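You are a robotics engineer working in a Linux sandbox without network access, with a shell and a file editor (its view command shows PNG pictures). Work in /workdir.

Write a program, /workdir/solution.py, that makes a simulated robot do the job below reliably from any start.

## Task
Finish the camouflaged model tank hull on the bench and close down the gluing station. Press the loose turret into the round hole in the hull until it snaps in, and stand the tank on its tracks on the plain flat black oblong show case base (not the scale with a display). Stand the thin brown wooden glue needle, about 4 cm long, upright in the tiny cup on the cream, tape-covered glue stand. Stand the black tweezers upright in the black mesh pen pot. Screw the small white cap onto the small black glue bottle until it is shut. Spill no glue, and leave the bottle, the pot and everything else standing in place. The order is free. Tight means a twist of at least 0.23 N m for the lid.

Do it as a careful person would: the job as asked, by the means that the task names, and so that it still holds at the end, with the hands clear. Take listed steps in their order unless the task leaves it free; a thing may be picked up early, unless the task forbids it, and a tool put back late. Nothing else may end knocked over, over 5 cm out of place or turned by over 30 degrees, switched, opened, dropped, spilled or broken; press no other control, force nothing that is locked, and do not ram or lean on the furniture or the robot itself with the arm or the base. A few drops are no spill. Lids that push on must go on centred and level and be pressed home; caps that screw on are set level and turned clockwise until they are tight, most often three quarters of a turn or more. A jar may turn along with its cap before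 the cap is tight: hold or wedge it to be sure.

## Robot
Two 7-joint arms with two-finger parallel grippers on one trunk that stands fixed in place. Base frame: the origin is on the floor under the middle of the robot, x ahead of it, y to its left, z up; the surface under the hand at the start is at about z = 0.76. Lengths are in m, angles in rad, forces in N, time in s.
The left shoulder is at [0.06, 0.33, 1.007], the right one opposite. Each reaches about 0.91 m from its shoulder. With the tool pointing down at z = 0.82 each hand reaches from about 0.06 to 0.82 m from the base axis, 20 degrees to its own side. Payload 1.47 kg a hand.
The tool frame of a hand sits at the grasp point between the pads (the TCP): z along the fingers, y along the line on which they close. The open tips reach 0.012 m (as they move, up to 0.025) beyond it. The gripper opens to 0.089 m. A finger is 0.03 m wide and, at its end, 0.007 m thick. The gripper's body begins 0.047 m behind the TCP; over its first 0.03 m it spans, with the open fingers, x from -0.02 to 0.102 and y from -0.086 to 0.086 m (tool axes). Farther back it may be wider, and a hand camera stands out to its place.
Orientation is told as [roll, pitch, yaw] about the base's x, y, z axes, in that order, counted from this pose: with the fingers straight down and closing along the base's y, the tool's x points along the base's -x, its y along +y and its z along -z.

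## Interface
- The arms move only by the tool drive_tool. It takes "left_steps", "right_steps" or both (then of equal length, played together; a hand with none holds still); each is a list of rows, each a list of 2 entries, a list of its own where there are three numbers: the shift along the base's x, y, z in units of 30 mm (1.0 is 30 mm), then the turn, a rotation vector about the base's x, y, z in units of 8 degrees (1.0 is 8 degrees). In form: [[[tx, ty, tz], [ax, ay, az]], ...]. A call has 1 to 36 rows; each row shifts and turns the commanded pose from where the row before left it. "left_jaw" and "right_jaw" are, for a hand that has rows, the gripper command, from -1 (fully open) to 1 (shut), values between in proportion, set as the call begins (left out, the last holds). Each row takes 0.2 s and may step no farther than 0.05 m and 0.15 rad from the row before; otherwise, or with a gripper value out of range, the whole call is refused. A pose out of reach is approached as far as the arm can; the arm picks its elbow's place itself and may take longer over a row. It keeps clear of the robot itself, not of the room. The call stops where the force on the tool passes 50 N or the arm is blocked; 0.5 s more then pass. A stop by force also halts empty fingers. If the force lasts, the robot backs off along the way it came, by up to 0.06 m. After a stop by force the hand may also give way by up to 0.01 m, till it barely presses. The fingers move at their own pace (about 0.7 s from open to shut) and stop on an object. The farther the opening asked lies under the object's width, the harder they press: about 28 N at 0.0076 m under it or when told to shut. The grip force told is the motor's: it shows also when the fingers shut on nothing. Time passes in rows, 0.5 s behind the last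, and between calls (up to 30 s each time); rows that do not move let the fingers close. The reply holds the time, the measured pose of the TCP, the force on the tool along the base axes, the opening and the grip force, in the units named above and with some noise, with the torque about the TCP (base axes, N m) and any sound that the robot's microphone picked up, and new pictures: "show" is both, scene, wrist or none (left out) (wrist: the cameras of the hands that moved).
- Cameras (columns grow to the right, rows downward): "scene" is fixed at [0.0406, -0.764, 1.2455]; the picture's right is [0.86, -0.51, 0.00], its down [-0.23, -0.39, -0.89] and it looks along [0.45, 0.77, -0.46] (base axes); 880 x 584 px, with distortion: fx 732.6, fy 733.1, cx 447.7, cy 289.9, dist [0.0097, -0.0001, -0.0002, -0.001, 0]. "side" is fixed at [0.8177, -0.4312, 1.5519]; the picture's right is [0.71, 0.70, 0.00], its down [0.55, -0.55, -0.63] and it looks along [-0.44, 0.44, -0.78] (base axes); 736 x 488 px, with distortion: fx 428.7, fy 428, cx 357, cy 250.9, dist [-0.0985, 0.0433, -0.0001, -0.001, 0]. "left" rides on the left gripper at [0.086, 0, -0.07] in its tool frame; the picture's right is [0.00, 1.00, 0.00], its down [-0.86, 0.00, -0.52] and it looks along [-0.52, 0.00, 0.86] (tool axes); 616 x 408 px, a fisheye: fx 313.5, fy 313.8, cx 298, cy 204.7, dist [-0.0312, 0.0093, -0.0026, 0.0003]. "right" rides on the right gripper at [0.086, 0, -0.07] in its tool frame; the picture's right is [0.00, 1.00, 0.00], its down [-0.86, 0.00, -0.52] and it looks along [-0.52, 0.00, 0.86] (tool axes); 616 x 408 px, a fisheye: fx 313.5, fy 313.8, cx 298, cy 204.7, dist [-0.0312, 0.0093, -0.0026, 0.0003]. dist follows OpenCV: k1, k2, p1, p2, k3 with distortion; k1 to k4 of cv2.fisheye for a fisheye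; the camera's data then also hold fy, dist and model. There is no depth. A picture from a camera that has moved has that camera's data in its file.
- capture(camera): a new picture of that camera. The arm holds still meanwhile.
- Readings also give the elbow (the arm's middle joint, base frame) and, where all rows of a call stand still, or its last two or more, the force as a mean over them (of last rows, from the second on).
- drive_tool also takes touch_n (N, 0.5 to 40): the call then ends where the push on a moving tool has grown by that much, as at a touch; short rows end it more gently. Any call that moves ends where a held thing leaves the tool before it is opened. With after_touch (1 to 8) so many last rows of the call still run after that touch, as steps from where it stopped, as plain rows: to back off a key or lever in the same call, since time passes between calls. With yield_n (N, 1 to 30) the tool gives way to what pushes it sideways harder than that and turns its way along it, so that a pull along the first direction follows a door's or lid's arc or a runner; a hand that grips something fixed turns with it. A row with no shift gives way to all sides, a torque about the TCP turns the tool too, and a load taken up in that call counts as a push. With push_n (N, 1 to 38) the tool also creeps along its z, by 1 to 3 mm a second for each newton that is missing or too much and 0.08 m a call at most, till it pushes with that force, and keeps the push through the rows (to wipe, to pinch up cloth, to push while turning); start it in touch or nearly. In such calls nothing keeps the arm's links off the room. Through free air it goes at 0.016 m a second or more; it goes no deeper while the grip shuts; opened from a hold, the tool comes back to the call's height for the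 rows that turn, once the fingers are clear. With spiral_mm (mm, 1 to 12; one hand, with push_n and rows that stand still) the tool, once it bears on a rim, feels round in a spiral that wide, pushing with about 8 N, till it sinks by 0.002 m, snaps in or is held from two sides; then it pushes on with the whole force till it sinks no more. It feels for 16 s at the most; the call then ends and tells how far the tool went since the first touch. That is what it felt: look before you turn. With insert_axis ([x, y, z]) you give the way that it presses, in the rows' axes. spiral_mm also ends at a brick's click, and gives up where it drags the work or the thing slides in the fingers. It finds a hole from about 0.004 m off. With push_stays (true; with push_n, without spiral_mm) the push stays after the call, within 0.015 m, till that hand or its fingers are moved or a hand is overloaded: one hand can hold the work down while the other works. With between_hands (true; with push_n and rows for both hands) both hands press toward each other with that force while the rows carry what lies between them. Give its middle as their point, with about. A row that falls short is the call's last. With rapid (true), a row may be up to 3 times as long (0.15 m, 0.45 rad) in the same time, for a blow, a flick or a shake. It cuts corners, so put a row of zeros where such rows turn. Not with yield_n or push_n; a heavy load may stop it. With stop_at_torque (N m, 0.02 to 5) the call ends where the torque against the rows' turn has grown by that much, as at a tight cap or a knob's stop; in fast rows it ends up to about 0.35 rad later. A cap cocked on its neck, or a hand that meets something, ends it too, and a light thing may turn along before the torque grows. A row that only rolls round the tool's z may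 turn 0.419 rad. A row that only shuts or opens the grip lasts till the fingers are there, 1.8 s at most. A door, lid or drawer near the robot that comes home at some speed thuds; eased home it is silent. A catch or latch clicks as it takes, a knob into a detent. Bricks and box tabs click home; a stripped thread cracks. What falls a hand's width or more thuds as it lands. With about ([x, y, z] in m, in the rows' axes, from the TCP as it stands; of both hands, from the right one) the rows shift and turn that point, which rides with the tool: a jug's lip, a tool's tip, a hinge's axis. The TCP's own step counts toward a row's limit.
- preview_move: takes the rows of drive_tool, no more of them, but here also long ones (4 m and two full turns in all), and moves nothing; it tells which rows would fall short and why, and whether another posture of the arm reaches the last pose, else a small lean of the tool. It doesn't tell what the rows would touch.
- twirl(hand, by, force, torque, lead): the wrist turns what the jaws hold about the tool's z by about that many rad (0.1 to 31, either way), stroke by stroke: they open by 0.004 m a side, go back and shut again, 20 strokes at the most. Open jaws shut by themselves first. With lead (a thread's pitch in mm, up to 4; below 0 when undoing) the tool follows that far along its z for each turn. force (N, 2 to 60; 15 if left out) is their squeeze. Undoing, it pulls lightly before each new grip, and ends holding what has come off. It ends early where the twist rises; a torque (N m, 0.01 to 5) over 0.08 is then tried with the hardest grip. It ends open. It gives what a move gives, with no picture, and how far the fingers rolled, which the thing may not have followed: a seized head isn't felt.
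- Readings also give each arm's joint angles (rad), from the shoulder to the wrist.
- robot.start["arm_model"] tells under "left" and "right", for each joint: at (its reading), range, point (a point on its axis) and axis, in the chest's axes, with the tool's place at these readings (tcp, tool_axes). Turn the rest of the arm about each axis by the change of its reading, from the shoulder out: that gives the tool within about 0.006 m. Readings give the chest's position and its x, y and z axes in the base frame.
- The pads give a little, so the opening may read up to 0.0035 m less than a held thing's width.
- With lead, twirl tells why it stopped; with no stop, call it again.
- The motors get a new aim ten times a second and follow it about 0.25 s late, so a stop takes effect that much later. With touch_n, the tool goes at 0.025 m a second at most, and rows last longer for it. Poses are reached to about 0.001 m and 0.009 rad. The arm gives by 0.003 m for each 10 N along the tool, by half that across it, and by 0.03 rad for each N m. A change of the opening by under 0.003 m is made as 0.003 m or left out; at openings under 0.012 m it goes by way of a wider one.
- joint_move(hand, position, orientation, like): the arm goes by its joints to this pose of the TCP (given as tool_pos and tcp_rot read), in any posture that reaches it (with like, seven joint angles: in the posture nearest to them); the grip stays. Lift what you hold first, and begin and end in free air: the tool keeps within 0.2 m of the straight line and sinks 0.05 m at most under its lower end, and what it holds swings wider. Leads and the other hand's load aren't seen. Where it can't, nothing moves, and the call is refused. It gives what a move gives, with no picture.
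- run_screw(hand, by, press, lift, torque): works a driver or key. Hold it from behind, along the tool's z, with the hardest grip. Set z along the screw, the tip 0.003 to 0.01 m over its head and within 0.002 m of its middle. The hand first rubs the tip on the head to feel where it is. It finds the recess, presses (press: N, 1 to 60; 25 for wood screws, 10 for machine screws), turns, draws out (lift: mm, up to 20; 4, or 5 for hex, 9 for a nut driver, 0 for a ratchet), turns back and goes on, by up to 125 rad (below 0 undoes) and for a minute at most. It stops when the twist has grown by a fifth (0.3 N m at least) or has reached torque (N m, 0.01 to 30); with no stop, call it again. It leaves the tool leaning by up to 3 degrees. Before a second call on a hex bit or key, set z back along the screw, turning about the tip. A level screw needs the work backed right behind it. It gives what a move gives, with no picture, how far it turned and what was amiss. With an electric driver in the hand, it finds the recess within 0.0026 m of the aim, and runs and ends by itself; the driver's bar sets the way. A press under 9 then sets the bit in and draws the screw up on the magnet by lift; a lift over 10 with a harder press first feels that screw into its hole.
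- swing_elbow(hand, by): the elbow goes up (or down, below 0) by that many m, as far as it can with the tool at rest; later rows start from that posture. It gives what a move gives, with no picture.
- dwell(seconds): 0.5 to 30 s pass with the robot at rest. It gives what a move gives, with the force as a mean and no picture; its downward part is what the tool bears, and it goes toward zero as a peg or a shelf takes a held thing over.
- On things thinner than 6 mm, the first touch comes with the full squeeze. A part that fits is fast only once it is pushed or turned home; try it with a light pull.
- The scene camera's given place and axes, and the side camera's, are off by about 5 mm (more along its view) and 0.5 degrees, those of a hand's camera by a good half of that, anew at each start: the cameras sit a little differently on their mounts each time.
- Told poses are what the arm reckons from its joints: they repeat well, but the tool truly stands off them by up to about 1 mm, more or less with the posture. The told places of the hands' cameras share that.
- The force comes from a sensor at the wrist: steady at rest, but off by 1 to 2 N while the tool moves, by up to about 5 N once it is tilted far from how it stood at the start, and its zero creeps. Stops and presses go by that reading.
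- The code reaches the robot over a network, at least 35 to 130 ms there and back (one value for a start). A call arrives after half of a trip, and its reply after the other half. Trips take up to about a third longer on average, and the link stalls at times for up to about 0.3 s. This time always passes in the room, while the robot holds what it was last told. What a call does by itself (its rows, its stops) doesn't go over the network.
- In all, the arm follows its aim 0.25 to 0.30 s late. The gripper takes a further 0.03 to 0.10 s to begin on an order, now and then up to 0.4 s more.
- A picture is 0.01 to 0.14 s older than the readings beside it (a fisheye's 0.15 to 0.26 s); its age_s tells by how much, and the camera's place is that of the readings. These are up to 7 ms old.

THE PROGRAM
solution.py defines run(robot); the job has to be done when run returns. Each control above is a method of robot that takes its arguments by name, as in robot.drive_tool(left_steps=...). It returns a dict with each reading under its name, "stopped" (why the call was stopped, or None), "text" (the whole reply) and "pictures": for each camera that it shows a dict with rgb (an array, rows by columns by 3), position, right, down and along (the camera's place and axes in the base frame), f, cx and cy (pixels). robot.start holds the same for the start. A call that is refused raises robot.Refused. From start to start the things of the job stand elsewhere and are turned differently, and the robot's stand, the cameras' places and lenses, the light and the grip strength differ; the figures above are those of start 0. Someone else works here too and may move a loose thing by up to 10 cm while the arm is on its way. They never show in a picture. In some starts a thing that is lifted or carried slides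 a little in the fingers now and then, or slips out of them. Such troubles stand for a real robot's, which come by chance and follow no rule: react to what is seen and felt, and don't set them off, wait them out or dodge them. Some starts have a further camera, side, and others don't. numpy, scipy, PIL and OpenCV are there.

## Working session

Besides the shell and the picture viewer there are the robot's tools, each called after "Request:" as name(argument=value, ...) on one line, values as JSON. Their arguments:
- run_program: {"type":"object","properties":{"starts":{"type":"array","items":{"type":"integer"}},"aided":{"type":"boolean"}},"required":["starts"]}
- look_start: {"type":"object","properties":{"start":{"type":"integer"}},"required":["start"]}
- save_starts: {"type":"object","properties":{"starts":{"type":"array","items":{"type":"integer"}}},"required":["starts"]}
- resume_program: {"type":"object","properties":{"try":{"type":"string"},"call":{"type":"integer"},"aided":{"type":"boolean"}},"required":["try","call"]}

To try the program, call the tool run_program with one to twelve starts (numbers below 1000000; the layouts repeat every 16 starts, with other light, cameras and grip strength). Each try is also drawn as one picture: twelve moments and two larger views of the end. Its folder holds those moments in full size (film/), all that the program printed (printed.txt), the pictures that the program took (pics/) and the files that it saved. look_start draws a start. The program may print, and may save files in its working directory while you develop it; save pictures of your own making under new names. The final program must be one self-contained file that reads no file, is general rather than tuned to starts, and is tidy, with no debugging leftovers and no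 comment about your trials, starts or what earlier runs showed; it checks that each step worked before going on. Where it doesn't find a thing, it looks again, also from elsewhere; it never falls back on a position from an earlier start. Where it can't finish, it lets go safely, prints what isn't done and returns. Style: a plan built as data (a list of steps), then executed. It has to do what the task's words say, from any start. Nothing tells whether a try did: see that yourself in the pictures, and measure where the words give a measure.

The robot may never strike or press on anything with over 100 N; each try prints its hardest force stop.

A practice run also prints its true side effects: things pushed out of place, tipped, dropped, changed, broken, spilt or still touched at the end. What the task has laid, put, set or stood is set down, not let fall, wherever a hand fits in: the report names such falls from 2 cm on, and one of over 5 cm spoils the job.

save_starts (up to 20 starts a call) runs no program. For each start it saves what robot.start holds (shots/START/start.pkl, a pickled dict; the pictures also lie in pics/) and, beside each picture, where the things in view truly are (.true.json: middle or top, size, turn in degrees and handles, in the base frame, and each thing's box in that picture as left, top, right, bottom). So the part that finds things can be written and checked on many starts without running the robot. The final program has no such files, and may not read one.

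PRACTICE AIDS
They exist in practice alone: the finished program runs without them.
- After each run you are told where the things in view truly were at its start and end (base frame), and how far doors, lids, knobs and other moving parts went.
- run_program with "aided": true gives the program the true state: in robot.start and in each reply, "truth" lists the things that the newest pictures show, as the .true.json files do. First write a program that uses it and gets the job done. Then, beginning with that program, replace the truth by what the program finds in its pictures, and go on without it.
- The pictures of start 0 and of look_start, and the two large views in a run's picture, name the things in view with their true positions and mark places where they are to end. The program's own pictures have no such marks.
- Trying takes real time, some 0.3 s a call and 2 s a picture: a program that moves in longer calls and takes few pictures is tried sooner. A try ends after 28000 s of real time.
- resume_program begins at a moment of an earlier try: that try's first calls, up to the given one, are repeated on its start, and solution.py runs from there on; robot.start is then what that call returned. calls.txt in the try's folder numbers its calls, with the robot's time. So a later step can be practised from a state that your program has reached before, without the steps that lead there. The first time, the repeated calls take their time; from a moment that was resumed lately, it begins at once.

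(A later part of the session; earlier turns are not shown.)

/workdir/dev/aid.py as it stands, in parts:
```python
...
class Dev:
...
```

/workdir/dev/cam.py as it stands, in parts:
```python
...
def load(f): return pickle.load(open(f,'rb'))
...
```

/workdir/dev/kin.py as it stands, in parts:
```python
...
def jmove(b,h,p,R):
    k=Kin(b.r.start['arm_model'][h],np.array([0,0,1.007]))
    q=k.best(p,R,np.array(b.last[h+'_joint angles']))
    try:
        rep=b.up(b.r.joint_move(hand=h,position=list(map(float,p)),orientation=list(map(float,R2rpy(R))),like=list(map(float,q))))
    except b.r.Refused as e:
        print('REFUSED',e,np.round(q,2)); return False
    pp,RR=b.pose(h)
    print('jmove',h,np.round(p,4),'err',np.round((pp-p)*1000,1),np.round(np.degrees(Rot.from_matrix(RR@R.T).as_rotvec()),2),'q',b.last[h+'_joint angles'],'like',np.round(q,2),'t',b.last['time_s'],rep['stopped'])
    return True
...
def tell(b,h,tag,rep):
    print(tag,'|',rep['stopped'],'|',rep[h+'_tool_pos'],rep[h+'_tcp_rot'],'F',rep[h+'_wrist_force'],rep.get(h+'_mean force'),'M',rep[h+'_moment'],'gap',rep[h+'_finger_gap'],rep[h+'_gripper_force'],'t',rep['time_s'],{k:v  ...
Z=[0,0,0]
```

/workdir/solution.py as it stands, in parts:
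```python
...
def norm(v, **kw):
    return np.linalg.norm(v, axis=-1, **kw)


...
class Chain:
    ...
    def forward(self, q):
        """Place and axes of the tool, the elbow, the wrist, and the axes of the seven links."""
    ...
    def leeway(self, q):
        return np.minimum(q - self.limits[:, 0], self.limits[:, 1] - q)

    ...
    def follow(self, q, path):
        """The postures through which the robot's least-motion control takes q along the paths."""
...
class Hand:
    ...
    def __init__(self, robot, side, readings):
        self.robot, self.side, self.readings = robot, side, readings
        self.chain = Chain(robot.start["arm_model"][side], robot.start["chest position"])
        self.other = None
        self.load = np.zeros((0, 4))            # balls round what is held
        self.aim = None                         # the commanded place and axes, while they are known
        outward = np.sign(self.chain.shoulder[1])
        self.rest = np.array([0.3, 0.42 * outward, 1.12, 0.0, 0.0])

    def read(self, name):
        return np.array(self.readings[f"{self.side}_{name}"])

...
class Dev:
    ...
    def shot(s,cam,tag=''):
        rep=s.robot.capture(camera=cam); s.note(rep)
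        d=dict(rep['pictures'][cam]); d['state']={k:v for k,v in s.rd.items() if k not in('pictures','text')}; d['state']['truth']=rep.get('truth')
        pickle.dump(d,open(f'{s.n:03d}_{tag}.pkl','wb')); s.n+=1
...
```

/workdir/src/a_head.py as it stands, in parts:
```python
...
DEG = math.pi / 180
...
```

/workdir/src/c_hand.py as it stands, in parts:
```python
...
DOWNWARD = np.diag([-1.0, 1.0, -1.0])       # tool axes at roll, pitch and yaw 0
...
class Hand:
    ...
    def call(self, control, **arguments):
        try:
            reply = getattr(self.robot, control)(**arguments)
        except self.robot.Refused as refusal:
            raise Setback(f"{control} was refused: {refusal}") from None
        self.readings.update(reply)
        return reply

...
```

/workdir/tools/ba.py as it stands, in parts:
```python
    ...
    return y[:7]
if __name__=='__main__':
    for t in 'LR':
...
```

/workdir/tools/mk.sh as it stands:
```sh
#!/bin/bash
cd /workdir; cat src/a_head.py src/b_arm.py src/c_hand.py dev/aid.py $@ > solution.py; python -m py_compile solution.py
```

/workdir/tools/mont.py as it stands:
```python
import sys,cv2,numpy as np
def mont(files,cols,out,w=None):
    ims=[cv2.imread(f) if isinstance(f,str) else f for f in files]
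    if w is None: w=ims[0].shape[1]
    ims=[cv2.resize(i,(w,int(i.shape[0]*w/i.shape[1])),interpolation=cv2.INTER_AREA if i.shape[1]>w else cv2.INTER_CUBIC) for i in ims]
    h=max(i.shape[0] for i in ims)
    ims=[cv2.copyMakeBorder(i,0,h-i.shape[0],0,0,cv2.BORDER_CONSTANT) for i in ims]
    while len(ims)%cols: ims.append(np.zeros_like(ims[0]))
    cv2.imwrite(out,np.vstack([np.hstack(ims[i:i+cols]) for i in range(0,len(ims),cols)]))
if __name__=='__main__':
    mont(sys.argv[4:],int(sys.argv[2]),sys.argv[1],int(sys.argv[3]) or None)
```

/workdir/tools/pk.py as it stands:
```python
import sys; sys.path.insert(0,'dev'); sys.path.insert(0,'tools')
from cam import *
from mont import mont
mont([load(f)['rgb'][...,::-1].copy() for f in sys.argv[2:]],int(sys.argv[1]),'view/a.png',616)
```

```bash
cd /workdir; cut -c1-190 runs/016_start0/printed.txt | head -30; python tools/pk.py 4 runs/016_start0/*.pkl
```

```text
rest left [0.3006 0.4196 1.1212] [-0.1  0.3] F [ 0.  -0.2  0. ] M [ 0.02 -0.01  0.01] gap 0.0888 q [ 0.18 -0.78 -0.3   2.2  -0.21  1.69 -0.07] t 6.7 {}
rest right [ 0.3012 -0.4212  1.1208] [-0.1  0. ] F [-0.3  0.5  0. ] M [-0.07 -0.03 -0.01] gap 0.0888 q [ 0.04 -0.75 -0.23  2.2  -0.16  1.67 -0.14] t 13.2 {}
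plan 0.2311004350000001
pre left [0.2514 0.1253 0.8272] [-0.1 50. ] F [ 0.1 -0.4  0.6] M [0.03 0.06 0.06] gap 0.0136 q [ 1.73  0.3   0.06  2.87  1.76 -0.89  0.04] t 26.6 {}
touch left [0.2516 0.1251 0.7879] [-0. 50.] F [-0.1 -0.5  1.3] M [0.02 0.06 0.05] gap 0.0136 q [ 1.74  0.49  0.06  2.86  1.62 -0.87  0.28] t 29.1 {}
shut left [0.2513 0.1252 0.7874] [ 0.  50.2] F [-0.3 -1.   6.4] M [0.01 0.   0.03] gap 0.0036 q [ 1.74  0.49  0.06  2.86  1.62 -0.87  0.28] t 31.2 {}
    glue needle [0.272, 0.125, 0.762] -90.0 90 [0.76, 0.764]
    glue needle [0.272, 0.125, 0.812] -90.0 90 [0.81, 0.813]
Traceback (most recent call last):
  File "solution.py", line 542, in run
    t0=time.process_time(); w=reach(d.room(),ways,d.room('cup')); print('plan',time.process_time()-t0); d.tell(h,'above'); d.shot(h.side,'nabove'); d.show('glue needle')
                              ~~~~~^^^^^^^^^^^^^^^^^^^^^^^^^^^^^
  File "solution.py", line 484, in reach
    way.hand.swing(room, posture)
    ~~~~~~~~~~~~~~^^^^^^^^^^^^^^^
  File "solution.py", line 448, in swing
    reply = self.call("joint_move", hand=self.side, position=place.tolist(),
  File "solution.py", line 312, in call
    raise Setback(f"{control} was refused: {refusal}") from None
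<run_path>.Setback: joint_move was refused: it found no way there; nothing moved
```

View /workdir/view/a.png

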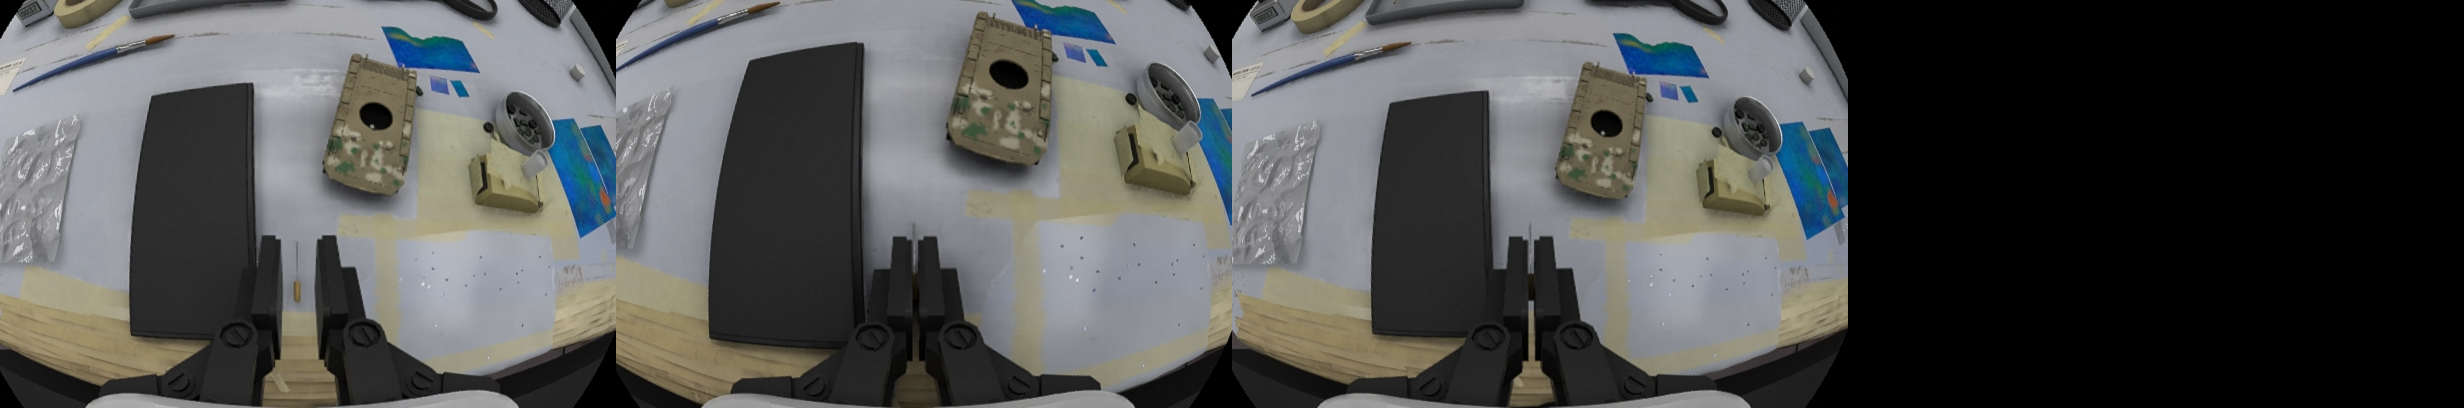

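```bash
cd /workdir; cat > tools/fake.py <<'E'
import pickle,sys,json,glob,copy,numpy as np
from scipy.spatial.transform import Rotation as Rot
class Fake:
    class Refused(Exception): pass
    def __init__(s,G,start,verbose=True):
        s.G=G; s.start=pickle.load(open(f'shots/{start}/start.pkl','rb')); s.v=verbose
        T={}
        for f in glob.glob(f'shots/{start}/pics/*.true.json'):
            for t in json.load(open(f))['things']: T[t['name'],'top' in t]=t
        s.start['truth']=list(T.values())
        s.ch={h:G['Chain'](s.start['arm_model'][h],s.start['chest position']) for h in('left','right')}
        s.q={h:np.array(s.start[h+'_joint angles']) for h in s.ch}; s.gap={h:0.0888 for h in s.ch}; s.t=0; s.calls=0; s.log=[]
    def rep(s,stopped=None):
        r={'stopped':stopped,'time_s':s.t,'text':''}; s.calls+=1
        for h in s.ch:
            p,R=s.ch[h].forward(s.q[h])[:2]
            r.update({h+'_tool_pos':p.tolist(),h+'_tcp_rot':Rot.from_matrix(R@np.diag([-1.,1,-1])).as_euler('xyz').tolist(),h+'_joint angles':s.q[h].tolist(),h+'_finger_gap':s.gap[h],h+'_wrist_force':[0,0,0],h+'_moment':[0,0,0]})
        return r
    def drive_tool(s,**k):
        for h in s.ch:
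            if h+'_jaw' in k: s.gap[h]=0.0444*(1-k[h+'_jaw'])
            if h+'_steps' in k:
                p,R=s.ch[h].forward(s.q[h])[:2]; path=[]
                for a,b in k[h+'_steps']:
                    assert np.linalg.norm(a)*0.03<=0.05 and np.linalg.norm(b)*np.radians(8)<=0.15,(a,b)
                    p=p+np.array(a)*0.03; R=Rot.from_rotvec(np.array(b)*np.radians(8)).as_matrix()@R
                    path.append([*p,np.arctan2(R[0,1],-R[1,1]),np.arctan2(R[2,0],-R[2,2])])
                tr,miss=s.ch[h].follow(s.q[h],np.array(path)); s.q[h]=tr[-1]; s.t+=0.2*len(path)+0.6
                if s.v and len(path)>3: print('   drive',h,len(path),np.round(path[-1],3),np.round(tr[-1],2),'leeway',s.ch[h].leeway(tr).min().round(2))
        return s.rep('touch' if 'touch_n' in k and False else None)
    def joint_move(s,hand,position,orientation,like):
        s.q[hand]=np.array(like); s.t+=2; s.log.append((hand,like))
        if s.v: print('   jmove',hand,np.round(position,3),np.round(like,2))
        return s.rep()
    def capture(s,camera): return {'pictures':{camera:{}},'truth':[]}
if __name__=='__main__':
    import os; G={'__name__':'sol'}; import types; m=types.ModuleType('sol'); sys.modules['sol']=m; G=m.__dict__; exec(compile(open('solution.py').read(),'solution.py','exec'),G)
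    f=Fake(G,int(sys.argv[1])); os.makedirs('/tmp/fk',exist_ok=True); os.chdir('/tmp/fk'); G['run'](f)
E
python tools/fake.py 0 2>&1 | cut -c1-160; tail -8 runs/016_start0/calls.txt
```

```text
   drive left 29 [ 3.00e-01  4.20e-01  1.12e+00 -1.00e-03 -2.00e-03] [ 0.19 -0.78 -0.31  2.2  -0.22  1.69 -0.06] leeway 0.54
rest left [0.3    0.42   1.1199] [-0.1 -0.1] F [0 0 0] M [0 0 0] gap 0.0888 q [ 0.19 -0.78 -0.31  2.2  -0.22  1.69 -0.06] t 6.4 {}
   drive right 29 [ 0.3  -0.42  1.12  0.    0.  ] [ 0.06 -0.76 -0.24  2.21 -0.17  1.68 -0.13] leeway 0.51
rest right [ 0.3  -0.42  1.12] [-0.  0.] F [0 0 0] M [0 0 0] gap 0.0888 q [ 0.06 -0.76 -0.24  2.21 -0.17  1.68 -0.13] t 12.8 {}
   jmove left [0.409 0.196 1.145] [ 0.5  -0.68 -0.26  2.29  0.26  1.12 -0.23]
   jmove left [0.425 0.034 1.182] [ 0.81 -0.59 -0.21  2.37  0.73  0.54 -0.39]
   jmove left [ 0.408 -0.028  1.153] [ 1.12 -0.49 -0.16  2.46  1.21 -0.04 -0.55]
   jmove left [0.35  0.005 1.059] [ 1.43 -0.39 -0.1   2.55  1.69 -0.61 -0.72]
   jmove left [0.251 0.125 1.   ] [ 1.74 -0.3  -0.05  2.63  2.16 -1.19 -0.88]
   drive left 6 [0.251 0.125 0.828 0.    0.873] [ 1.78  0.3   0.02  2.86  1.78 -0.87  0.02] leeway 0.3
plan 0.20909890200000003
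pre left [0.2512 0.125  0.8275] [-0. 50.] F [0 0 0] M [0 0 0] gap 0.014 q [ 1.78  0.3   0.02  2.86  1.78 -0.87  0.02] t 26.200000000000003 {}
touch left [0.2512 0.125  0.7835] [-0. 50.] F [0 0 0] M [0 0 0] gap 0.014 q [ 1.81  0.51  0.    2.86  1.62 -0.84  0.29] t 28.400000000000002 {}
shut left [0.2512 0.125  0.7815] [-0. 50.] F [0 0 0] M [0 0 0] gap 0.0 q [ 1.81  0.52  0.    2.86  1.61 -0.84  0.3 ] t 30.000000000000004 {}
    glue needle [0.273, 0.125, 0.762] -90.0 90 [0.76, 0.763]
    glue needle [0.273, 0.125, 0.762] -90.0 90 [0.76, 0.763]
   drive left 6 [0.251 0.125 1.    0.    0.873] [ 1.72 -0.3  -0.04  2.63  2.16 -1.19 -0.89] leeway 0.32
   jmove left [0.313 0.009 0.999] [ 1.45 -0.29 -0.03  2.57  1.83 -0.66 -0.3 ]
   jmove left [ 0.346 -0.068  1.02 ] [ 1.18 -0.29 -0.02  2.51  1.5  -0.13  0.29]
   jmove left [ 0.351 -0.082  1.023] [ 0.92 -0.28 -0.01  2.45  1.17  0.4   0.88]
   jmove left [ 0.336 -0.022  1.   ] [ 0.65 -0.27 -0.    2.38  0.84  0.92  1.47]
   drive left 6 [ 0.336 -0.022  0.849  1.309 -0.698] [0.71 0.04 0.   2.48 1.21 0.67 1.01] leeway 0.67
plan 1.133501118
above left [ 0.3361 -0.0218  0.8493] [ 75. -40.] F [0 0 0] M [0 0 0] gap 0.0 q [0.71 0.04 0.   2.48 1.21 0.67 1.01] t 42.6 {}
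    glue needle [0.273, 0.125, 0.762] -90.0 90 [0.76, 0.763]
    glue needle [0.273, 0.125, 0.762] -90.0 90 [0.76, 0.763]
in left [ 0.3361 -0.0218  0.8203] [ 75. -40.] F [0 0 0] M [0 0 0] gap 0.0 q [0.71 0.12 0.01 2.47 1.3  0.64 0.9 ] t 44.800000000000004 {}
    glue needle [0.273, 0.125, 0.762] -90.0 90 [0.76, 0.763]
    glue needle [0.273, 0.125, 0.762] -90.0 90 [0.76, 0.763]
    glue needle [0.273, 0.125, 0.762] -90.0 90 [0.76, 0.763]
   drive left 5 [ 0.343  0.003  1.     1.309 -0.698] [ 0.63 -0.3  -0.04  2.41  0.82  0.97  1.44] leeway 0.64
   jmove left [0.39  0.206 1.062] [ 0.12 -0.51 -0.02  2.31  0.41  1.31  0.53]
   jmove left [0.3  0.42 1.12] [-0.38 -0.72  0.01  2.21  0.01  1.65 -0.37]
   jmove right [ 0.287 -0.29   1.061] [ 0.29 -0.77  0.16  2.42 -0.24  1.63  0.96]
   jmove right [ 0.236 -0.23   1.   ] [ 0.52 -0.79  0.57  2.64 -0.31  1.57  2.06]
   drive right 6 [ 0.236 -0.23   0.828 -1.134  0.785] [ 0.36 -0.37  0.82  2.87 -0.38  1.07  2.49] leeway 0.29
plan 0.3960162610000002
pre right [ 0.2364 -0.2297  0.8283] [-65.  45.] F [0 0 0] M [0 0 0] gap 0.020000000000000004 q [ 0.36 -0.37  0.82  2.87 -0.38  1.07  2.49] t 60.39999999999999 {
touch right [ 0.2364 -0.2297  0.7843] [-65.  45.] F [0 0 0] M [0 0 0] gap 0.020000000000000004 q [ 0.2  -0.11  0.92  2.86 -0.62  0.99  2.75] t 62.59999999999999
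shut right [ 0.2364 -0.2297  0.7823] [-65.  45.] F [0 0 0] M [0 0 0] gap 0.0 q [ 0.2  -0.1   0.92  2.86 -0.63  0.98  2.76] t 64.19999999999999 {}
    black tweezers [0.264, -0.289, 0.764] -65.0 0 [0.76, 0.769]
    black tweezers [0.264, -0.289, 0.764] -65.0 0 [0.76, 0.769]
   drive right 6 [ 0.237 -0.229  1.    -1.134  0.784] [ 0.48 -0.81  0.6   2.64 -0.29  1.56  2.03] leeway 0.3
   jmove right [ 0.312 -0.125  0.965] [ 0.35 -0.58  0.44  2.56 -0.02  1.07  2.22]
   jmove right [ 0.454 -0.105  0.988] [ 0.23 -0.35  0.27  2.48  0.25  0.58  2.41]
   jmove right [ 0.603 -0.242  1.013] [ 0.1  -0.13  0.11  2.4   0.52  0.09  2.59]
plan 0.78593571
above right [ 0.6029 -0.2417  1.0134] [-165.  -45.] F [0 0 0] M [0 0 0] gap 0.0 q [ 0.1  -0.13  0.11  2.4   0.52  0.09  2.59] t 73.79999999999998 {}
    black tweezers [0.264, -0.289, 0.764] -65.0 0 [0.76, 0.769]
   drive right 5 [ 0.603 -0.242  0.914 -2.88  -0.786] [ 0.28  0.14  0.03  2.21  1.94 -0.04  1.23] leeway 0.57
    black tweezers [0.264, -0.289, 0.764] -65.0 0 [0.76, 0.769]
   drive right 5 [ 0.603 -0.242  0.894 -2.88  -0.786] [ 0.34  0.18 -0.06  2.17  2.18 -0.    0.98] leeway 0.87
False
in right [ 0.6028 -0.2417  0.8944] [-165.  -45.] F [0 0 0] M [0 0 0] gap 0.0 q [ 0.34  0.18 -0.06  2.17  2.18 -0.    0.98] t 76.99999999999997 {}
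    black tweezers [0.264, -0.289, 0.764] -65.0 0 [0.76, 0.769]
    black tweezers [0.264, -0.289, 0.764] -65.0 0 [0.76, 0.769]
    black tweezers [0.264, -0.289, 0.764] -65.0 0 [0.76, 0.769]
    glue needle [0.273, 0.125, 0.762] -90.0 90 [0.76, 0.763]
13 29.1 s drive_tool
14 29.9 s drive_tool
15 31.2 s drive_tool
16 31.3 s capture
17 32.3 s drive_tool
18 32.4 s capture
19 35.0 s drive_tool
20 36.9 s joint_move
```

```bash
cd /workdir; cat > dev/e11.py <<'E'
def jm(h,q):
    place,axes=h.chain.forward(q)[:2]; a=Rotation.from_matrix(axes@DOWNWARD).as_euler('xyz'); t=h.readings['time_s']
    try: rep=h.call('joint_move',hand=h.side,position=place.tolist(),orientation=a.tolist(),like=q.tolist()); print('ok ',np.round(q,2),np.round(h.joints-q,2),round(rep['time_s']-t,1),rep['stopped']); return True
    except Setback as e: print('NO ',np.round(q,2),np.round(place,3),str(e)[20:]); return False
def run(robot):
    d=Dev(robot); h=d.L; a=h.joints; print(a); g=np.array([0.65,-0.27,0,2.38,0.84,0.92,1.47])
    for s in (0.1,0.2,0.25,0.3,0.333,0.36,0.4,0.45,0.5,0.666,1):
        if jm(h,a+s*(g-a)): jm(h,a)
E
tools/mk.sh dev/e11.py
```

```text
(no output)
```

Request:
resume_program(try="runs/016_start0", call=20, aided=true)

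```text
start 0: the program ran to its end; ended at 53 s after 17 calls; force stops 0; side effects: glue needle is still touched; picture: runs/017_start0/film.png
truly, at the start (base frame, m): model tank hull middle [0.368, 0.074, 0.771], turned -106.0 degrees; case top [0.316, 0.19, 0.772], turned -86.0 degrees; glue needle middle [0.273, 0.125, 0.762], turned -90.0 degrees; glue cup top [0.331, -0.041, 0.779], turned -90.0 degrees; black tweezers middle [0.264, -0.289, 0.764], turned -65.0 degrees; pen pot top [0.62, -0.237, 0.764], turned 113.0 degrees; lens glue bottle middle [0.664, -0.089, 0.796], turned 116.0 degrees; curing box power switch middle [0.495, -0.365, 0.866], turned to 8.0 degrees (shut 8.0, open -8.0); show case middle [0.316, 0.19, 0.766], turned -86.0 degrees; lid middle [0.48, -0.22, 0.768], turned -90.0 degrees; used foil sheet middle [0.36, -0.212, 0.76], its own corners [[0.309, -0.193, 0.76], [0.323, -0.251, 0.76], [0.41, -0.231, 0.76], [0.397, -0.172, 0.76]], 100% lying open; holographic foil sheet middle [0.345, -0.141, 0.76], its own corners [[0.282, -0.115, 0.76], [0.299, -0.192, 0.765], [0.408, -0.168, 0.76], [0.391, -0.09, 0.76]], 100% lying open; clear backing film middle [0.288, -0.196, 0.76], its own corners [[0.271, -0.174, 0.76], [0.284, -0.223, 0.76], [0.305, -0.217, 0.76], [0.292, -0.169, 0.76]], 100% lying open; dusting brush middle [0.462, 0.345, 0.765], turned -86.0 degrees; curing box start button middle [0.495, -0.49, 0.867], slid to -0.0 (shut 0.0, open 0.004); grey turret tray middle [0.585, 0.215, 0.768], turned -90.0 degrees
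truly, at the end (base frame, m): model tank hull middle [0.368, 0.074, 0.771], turned -106.0 degrees; case top [0.316, 0.19, 0.772], turned -86.0 degrees; glue needle middle [0.343, -0.02, 0.989], turned -61.0 degrees; glue cup top [0.331, -0.041, 0.779], turned -90.0 degrees; black tweezers middle [0.264, -0.289, 0.764], turned -65.0 degrees; pen pot top [0.62, -0.237, 0.764], turned 113.0 degrees; lens glue bottle middle [0.664, -0.089, 0.796], turned 116.0 degrees; taped glue stand middle [0.327, -0.039, 0.779], turned -97.0 degrees; rolled tape scrap middle [0.362, -0.034, 0.762], turned 7.0 degrees; model road wheel middle [0.376, -0.027, 0.762], turned -69.0 degrees; model hatch middle [0.377, -0.051, 0.765], turned 40.0 degrees; model hatch middle [0.374, -0.061, 0.765], turned 7.0 degrees; model stowage box middle [0.383, -0.06, 0.766], turned 5.0 degrees; small parts tin middle [0.38, -0.066, 0.769], turned -90.0 degrees; model road wheel middle [0.396, -0.058, 0.766], turned 87.0 degrees; model road wheel middle [0.384, -0.08, 0.766], turned 83.0 degrees
truly, parts that move: curing box power switch turns from 8 (shut) to -8 (open) degrees: 8 at the start, 8 to 8 on the way, 8 at the end; curing box start button slides from 0 (shut) to 4 (open) mm: -0 at the start, -0 to -0 on the way, -0 at the end; black tweezers leaf turns from 0 (shut) to 2 (open) degrees: -0 at the start, -0 to -0 on the way, -0 at the end; curing box drawer slides from 0 (shut) to 150 (open) mm: 0 at the start, 0 to 0 on the way, 0 at the end
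[ 1.393 -0.333 -0.026  2.602  1.712 -0.564 -0.007]
ok  [ 1.32 -0.33 -0.02  2.58  1.62 -0.42  0.14] [-0.01  0.    0.01  0.   -0.01  0.    0.01] 1.0 None
ok  [ 1.39 -0.33 -0.03  2.6   1.71 -0.56 -0.01] [-0.06  0.    0.06 -0.    0.02  0.02 -0.01] 1.0 None
ok  [ 1.24 -0.32 -0.02  2.56  1.54 -0.27  0.29] [-0.04  0.    0.03 -0.01  0.03  0.01 -0.02] 1.2 None
ok  [ 1.39 -0.33 -0.03  2.6   1.71 -0.56 -0.01] [-0.05  0.    0.05 -0.    0.01  0.01 -0.01] 1.2 None
ok  [ 1.21 -0.32 -0.02  2.55  1.49 -0.19  0.36] [-0.02 -0.    0.02 -0.    0.02  0.   -0.02] 1.3 None
ok  [ 1.39 -0.33 -0.03  2.6   1.71 -0.56 -0.01] [-0.05  0.    0.05  0.    0.01  0.02 -0.  ] 1.3 None
ok  [ 1.17 -0.31 -0.02  2.54  1.45 -0.12  0.44] [-0.02  0.01  0.02 -0.02  0.07  0.   -0.07] 1.5 None
ok  [ 1.39 -0.33 -0.03  2.6   1.71 -0.56 -0.01] [-0.05  0.    0.04 -0.    0.01  0.02 -0.01] 1.3 None
ok  [ 1.15 -0.31 -0.02  2.53  1.42 -0.07  0.48] [-0.    0.    0.   -0.    0.02  0.   -0.02] 1.4 None
ok  [ 1.39 -0.33 -0.03  2.6   1.71 -0.56 -0.01] [-0.05  0.    0.04 -0.    0.02  0.01 -0.01] 1.4 None
ok  [ 1.13 -0.31 -0.02  2.52  1.4  -0.03  0.52] [-0.02 -0.    0.02  0.   -0.01  0.01  0.01] 1.4 None
ok  [ 1.39 -0.33 -0.03  2.6   1.71 -0.56 -0.01] [-0.05  0.    0.04  0.    0.01  0.01 -0.  ] 1.5 None
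NO  [ 1.1  -0.31 -0.02  2.51  1.36  0.03  0.58] [ 0.351 -0.072  1.025] ed: it found no way there; nothing moved
NO  [ 1.06 -0.3  -0.01  2.5   1.32  0.1   0.66] [ 0.352 -0.076  1.025] ed: it found no way there; nothing moved
NO  [ 1.02 -0.3  -0.01  2.49  1.28  0.18  0.73] [ 0.352 -0.078  1.025] ed: it found no way there; nothing moved
NO  [ 0.9  -0.29 -0.01  2.45  1.13  0.42  0.98] [ 0.351 -0.076  1.021] ed: it found no way there; nothing moved
NO  [ 0.65 -0.27  0.    2.38  0.84  0.92  1.47] [ 0.338 -0.022  1.   ] ed: it found no way there; nothing moved
```

```bash
cd /workdir; cat > dev/e11.py <<'E'
def jm(h,q,like=True):
    place,axes=h.chain.forward(q)[:2]; a=Rotation.from_matrix(axes@DOWNWARD).as_euler('xyz'); t=h.readings['time_s']
    try: rep=h.call('joint_move',hand=h.side,position=place.tolist(),orientation=a.tolist(),**({'like':q.tolist()} if like else {})); print('ok ',np.round(q,2),np.round(h.joints-q,2),round(rep['time_s']-t,1),rep['stopped'],np.round(h.axes[:,2],2)); return True
    except Setback as e: print('NO ',np.round(q,2),np.round(place,3),str(e)[20:],np.round(axes[:,2],2)); return False
def pv(h,q):
    place,axes=h.chain.forward(q)[:2]
    rep=h.robot.preview_move(left_steps=[[((place-h.place)/0.03).tolist(),(Rotation.from_matrix(axes@h.axes.T).as_rotvec()/8/DEG).tolist()]]); print(rep['text'][:600]); print([k for k in rep])
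def run(robot):
    d=Dev(robot); h=d.L; a=h.joints; print(a); g=np.array([0.65,-0.27,0,2.38,0.84,0.92,1.47])
    f=lambda s:a+s*(g-a)
    pv(h,f(0.5)); pv(h,f(1))
    jm(h,f(0.36)); jm(h,f(0.4)); jm(h,f(0.5)); jm(h,f(1))
    b=h.joints
    for j in range(7):
        for s in (-0.2,0.2):
            e=b.copy(); e[j]+=s
            if jm(h,e): jm(h,b)
    jm(h,f(1),False)
E
tools/mk.sh dev/e11.py
```

```text
(no output)
```

Request:
resume_program(try="runs/016_start0", call=20, aided=true)

```text
start 0: the program ran to its end; ended at 74 s after 35 calls; force stops 0; side effects: glue needle is still touched; picture: runs/018_start0/film.png
truly, at the start (base frame, m): model tank hull middle [0.368, 0.074, 0.771], turned -106.0 degrees; case top [0.316, 0.19, 0.772], turned -86.0 degrees; glue needle middle [0.273, 0.125, 0.762], turned -90.0 degrees; glue cup top [0.331, -0.041, 0.779], turned -90.0 degrees; black tweezers middle [0.264, -0.289, 0.764], turned -65.0 degrees; pen pot top [0.62, -0.237, 0.764], turned 113.0 degrees; lens glue bottle middle [0.664, -0.089, 0.796], turned 116.0 degrees; curing box power switch middle [0.495, -0.365, 0.866], turned to 8.0 degrees (shut 8.0, open -8.0); show case middle [0.316, 0.19, 0.766], turned -86.0 degrees; lid middle [0.48, -0.22, 0.768], turned -90.0 degrees; used foil sheet middle [0.36, -0.212, 0.76], its own corners [[0.309, -0.193, 0.76], [0.323, -0.251, 0.76], [0.41, -0.231, 0.76], [0.397, -0.172, 0.76]], 100% lying open; holographic foil sheet middle [0.345, -0.141, 0.76], its own corners [[0.282, -0.115, 0.76], [0.299, -0.192, 0.765], [0.408, -0.168, 0.76], [0.391, -0.09, 0.76]], 100% lying open; clear backing film middle [0.288, -0.196, 0.76], its own corners [[0.271, -0.174, 0.76], [0.284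, -0.223, 0.76], [0.305, -0.217, 0.76], [0.292, -0.169, 0.76]], 100% lying open; dusting brush middle [0.462, 0.345, 0.765], turned -86.0 degrees; curing box start button middle [0.495, -0.49, 0.867], slid to -0.0 (shut 0.0, open 0.004); grey turret tray middle [0.585, 0.215, 0.768], turned -90.0 degrees
truly, at the end (base frame, m): model tank hull middle [0.368, 0.074, 0.771], turned -106.0 degrees; case top [0.316, 0.19, 0.772], turned -86.0 degrees; glue needle middle [0.069, -0.231, 0.742], turned 174.0 degrees; glue cup top [0.331, -0.041, 0.779], turned -90.0 degrees; black tweezers middle [0.264, -0.289, 0.764], turned -65.0 degrees; pen pot top [0.62, -0.237, 0.764], turned 113.0 degrees; lens glue bottle middle [0.664, -0.089, 0.796], turned 116.0 degrees; taped glue stand middle [0.327, -0.039, 0.779], turned -97.0 degrees; rolled tape scrap middle [0.362, -0.034, 0.762], turned 7.0 degrees; model hatch middle [0.377, -0.051, 0.765], turned 40.0 degrees; model hatch middle [0.374, -0.061, 0.765], turned 7.0 degrees; model stowage box middle [0.383, -0.06, 0.766], turned 5.0 degrees; small parts tin middle [0.38, -0.066, 0.769], turned -90.0 degrees; model road wheel middle [0.396, -0.058, 0.766], turned 87.0 degrees; model road wheel middle [0.384, -0.08, 0.766], turned 83.0 degrees; foil snippet middle [0.415, -0.012, 0.76], its own corners [[0.405, -0.008, 0.76], [0.407, -0.02, 0.76], [0.425, -0.016, 0.76], [0.423, -0.004, 0.76]], 100% lying open
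truly, parts that move: curing box power switch turns from 8 (shut) to -8 (open) degrees: 8 at the start, 8 to 8 on the way, 8 at the end; curing box start button slides from 0 (shut) to 4 (open) mm: -0 at the start, -0 to -0 on the way, -0 at the end
 1.47] [ 0.02  0.   -0.02  0.   -0.   -0.   -0.  ] 1.1 None [-0.06 -0.67 -0.74]
ok  [ 0.64 -0.27  0.01  2.38  0.84  0.92  1.47] [-0.02  0.    0.02 -0.    0.    0.01 -0.  ] 1.1 None [-0.16 -0.62 -0.77]
ok  [ 0.64 -0.27  0.21  2.38  0.84  0.92  1.47] [-0.01 -0.    0.01  0.    0.01  0.   -0.01] 1.1 None [-0.25 -0.55 -0.8 ]
ok  [ 0.64 -0.27  0.01  2.38  0.84  0.92  1.47] [-0.03 -0.    0.03  0.    0.01  0.01 -0.01] 1.1 None [-0.16 -0.62 -0.77]
ok  [ 0.64 -0.27  0.01  2.18  0.84  0.92  1.47] [-0.04  0.    0.04 -0.    0.01  0.01 -0.  ] 1.2 None [-0.04 -0.71 -0.7 ]
ok  [ 0.64 -0.27  0.01  2.38  0.84  0.92  1.47] [-0.05  0.    0.04  0.    0.02  0.01 -0.01] 1.1 None [-0.16 -0.62 -0.76]
ok  [ 0.64 -0.27  0.01  2.58  0.84  0.92  1.47] [-0.06 -0.    0.06  0.    0.02  0.01 -0.01] 1.0 None [-0.29 -0.53 -0.8 ]
ok  [ 0.64 -0.27  0.01  2.38  0.84  0.92  1.47] [-0.07  0.    0.06 -0.    0.01  0.01 -0.01] 1.1 None [-0.16 -0.62 -0.77]
ok  [ 0.64 -0.27  0.01  2.38  0.64  0.92  1.47] [-0.03 -0.    0.03  0.    0.01  0.   -0.  ] 1.0 None [-0.13 -0.49 -0.86]
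ok  [ 0.64 -0.27  0.01  2.38  0.84  0.92  1.47] [-0.    0.    0.    0.    0.01  0.    0.  ] 1.1 None [-0.16 -0.62 -0.77]
ok  [ 0.64 -0.27  0.01  2.38  1.04  0.92  1.47] [ 0.02  0.   -0.02 -0.   -0.01  0.    0.  ] 1.1 None [-0.17 -0.73 -0.66]
ok  [ 0.64 -0.27  0.01  2.38  0.84  0.92  1.47] [-0.01  0.    0.   -0.    0.    0.01 -0.  ] 1.0 None [-0.16 -0.62 -0.77]
ok  [ 0.64 -0.27  0.01  2.38  0.84  0.72  1.47] [-0.03  0.    0.03 -0.    0.01  0.01 -0.  ] 1.1 None [ 0.03 -0.64 -0.77]
ok  [ 0.64 -0.27  0.01  2.38  0.84  0.92  1.47] [-0.02 -0.    0.02  0.    0.01  0.   -0.  ] 1.0 None [-0.16 -0.62 -0.77]
ok  [ 0.64 -0.27  0.01  2.38  0.84  1.12  1.47] [-0.01  0.    0.01  0.    0.    0.    0.  ] 1.1 None [-0.35 -0.57 -0.74]
ok  [ 0.64 -0.27  0.01  2.38  0.84  0.92  1.47] [-0.03  0.01  0.02 -0.    0.01  0.02 -0.01] 1.0 None [-0.17 -0.62 -0.77]
ok  [ 0.64 -0.27  0.01  2.38  0.84  0.92  1.27] [-0.01 -0.    0.01  0.    0.01  0.   -0.01] 1.1 None [-0.16 -0.62 -0.77]
ok  [ 0.64 -0.27  0.01  2.38  0.84  0.92  1.47] [-0.04  0.    0.03 -0.    0.01  0.01 -0.  ] 1.1 None [-0.16 -0.62 -0.77]
ok  [ 0.64 -0.27  0.01  2.38  0.84  0.92  1.67] [-0.05  0.    0.05 -0.    0.02  0.01 -0.01] 1.0 None [-0.16 -0.62 -0.77]
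ok  [ 0.64 -0.27  0.01  2.38  0.84  0.92  1.47] [-0.04  0.    0.04 -0.    0.01  0.01  0.  ] 1.1 None [-0.16 -0.62 -0.77]
ok  [ 0.65 -0.27  0.    2.38  0.84  0.92  1.47] [-0.05  0.    0.05 -0.    0.01  0.01 -0.01] 0.9 None [-0.16 -0.62 -0.77]
```

```bash
cd /workdir; cut -c1-400 runs/018_start0/printed.txt | head -14
```

```text
[ 1.393 -0.333 -0.026  2.602  1.712 -0.564 -0.007]
every row is in reach
['stopped', 'text', 'every row is in reach', 'truth', 'pictures']
every row is in reach
['stopped', 'text', 'every row is in reach', 'truth', 'pictures']
ok  [ 1.13 -0.31 -0.02  2.52  1.4  -0.03  0.52] [-0.    0.    0.   -0.01  0.03 -0.   -0.03] 1.6 None [ 0.38 -0.71 -0.59]
ok  [ 1.1  -0.31 -0.02  2.51  1.36  0.03  0.58] [-0.02 -0.    0.02  0.01 -0.03  0.    0.04] 1.0 None [ 0.35 -0.72 -0.6 ]
ok  [ 1.02 -0.3  -0.01  2.49  1.28  0.18  0.73] [ 0.01 -0.   -0.01  0.   -0.01 -0.01  0.01] 1.0 None [ 0.27 -0.74 -0.61]
ok  [ 0.65 -0.27  0.    2.38  0.84  0.92  1.47] [-0.02  0.    0.01 -0.    0.    0.    0.  ] 1.8 None [-0.16 -0.62 -0.77]
ok  [ 0.44 -0.27  0.01  2.38  0.84  0.92  1.47] [-0.01  0.    0.01 -0.    0.    0.01 -0.01] 1.1 None [-0.04 -0.64 -0.77]
ok  [ 0.64 -0.27  0.01  2.38  0.84  0.92  1.47] [-0.03  0.    0.03  0.    0.01  0.   -0.01] 1.2 None [-0.16 -0.62 -0.77]
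ok  [ 0.84 -0.27  0.01  2.38  0.84  0.92  1.47] [-0.03  0.    0.03 -0.    0.    0.01 -0.  ] 1.0 None [-0.28 -0.57 -0.77]
ok  [ 0.64 -0.27  0.01  2.38  0.84  0.92  1.47] [-0.02  0.    0.02 -0.   -0.    0.01  0.  ] 1.1 None [-0.16 -0.62 -0.77]
ok  [ 0.64 -0.47  0.01  2.38  0.84  0.92  1.47] [-0.03  0.    0.02 -0.    0.01  0.01 -0.  ] 1.4 stopped (left hand): the held thing left the tool; the commanded pose is now the measured one [-0.04 -0.7  -0.71]
```

```bash
cd /workdir; ls; ls src dev tools runs; wc -l src/* dev/*.py tools/*
```

```text
__pycache__
dev
pics
runs
shots
solution.py
src
start0
tools
view
dev:
aid.py
base.py
cam.py
e1.py
e10.py
e11.py
e2.py
e3.py
e4.py
e5.py
e6.py
e7.py
e8.py
e9.py
kin.py

runs:
002_start0
003_start0
005_start0
006_start0
007_start0
008_start0
009_start0
010_start0
011_start0
012_start0
013_start0
014_start0
015_start0
016_start0
017_start0
018_start0

src:
a_head.py
b_arm.py
c_hand.py

tools:
ba.py
fake.py
fk0.py
grip.py
mk.sh
mont.py
pk.py
summ.py
zoom.py
  103 src/a_head.py
  156 src/b_arm.py
  228 src/c_hand.py
   33 dev/aid.py
   41 dev/base.py
   57 dev/cam.py
   30 dev/e1.py
   16 dev/e10.py
   18 dev/e11.py
   25 dev/e2.py
   19 dev/e3.py
   18 dev/e4.py
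    9 dev/e5.py
   19 dev/e6.py
   15 dev/e7.py
   14 dev/e8.py
   40 dev/e9.py
   59 dev/kin.py
   40 tools/ba.py
   38 tools/fake.py
   20 tools/fk0.py
   18 tools/grip.py
    2 tools/mk.sh
   11 tools/mont.py
    4 tools/pk.py
   13 tools/summ.py
    8 tools/zoom.py
 1054 total
```

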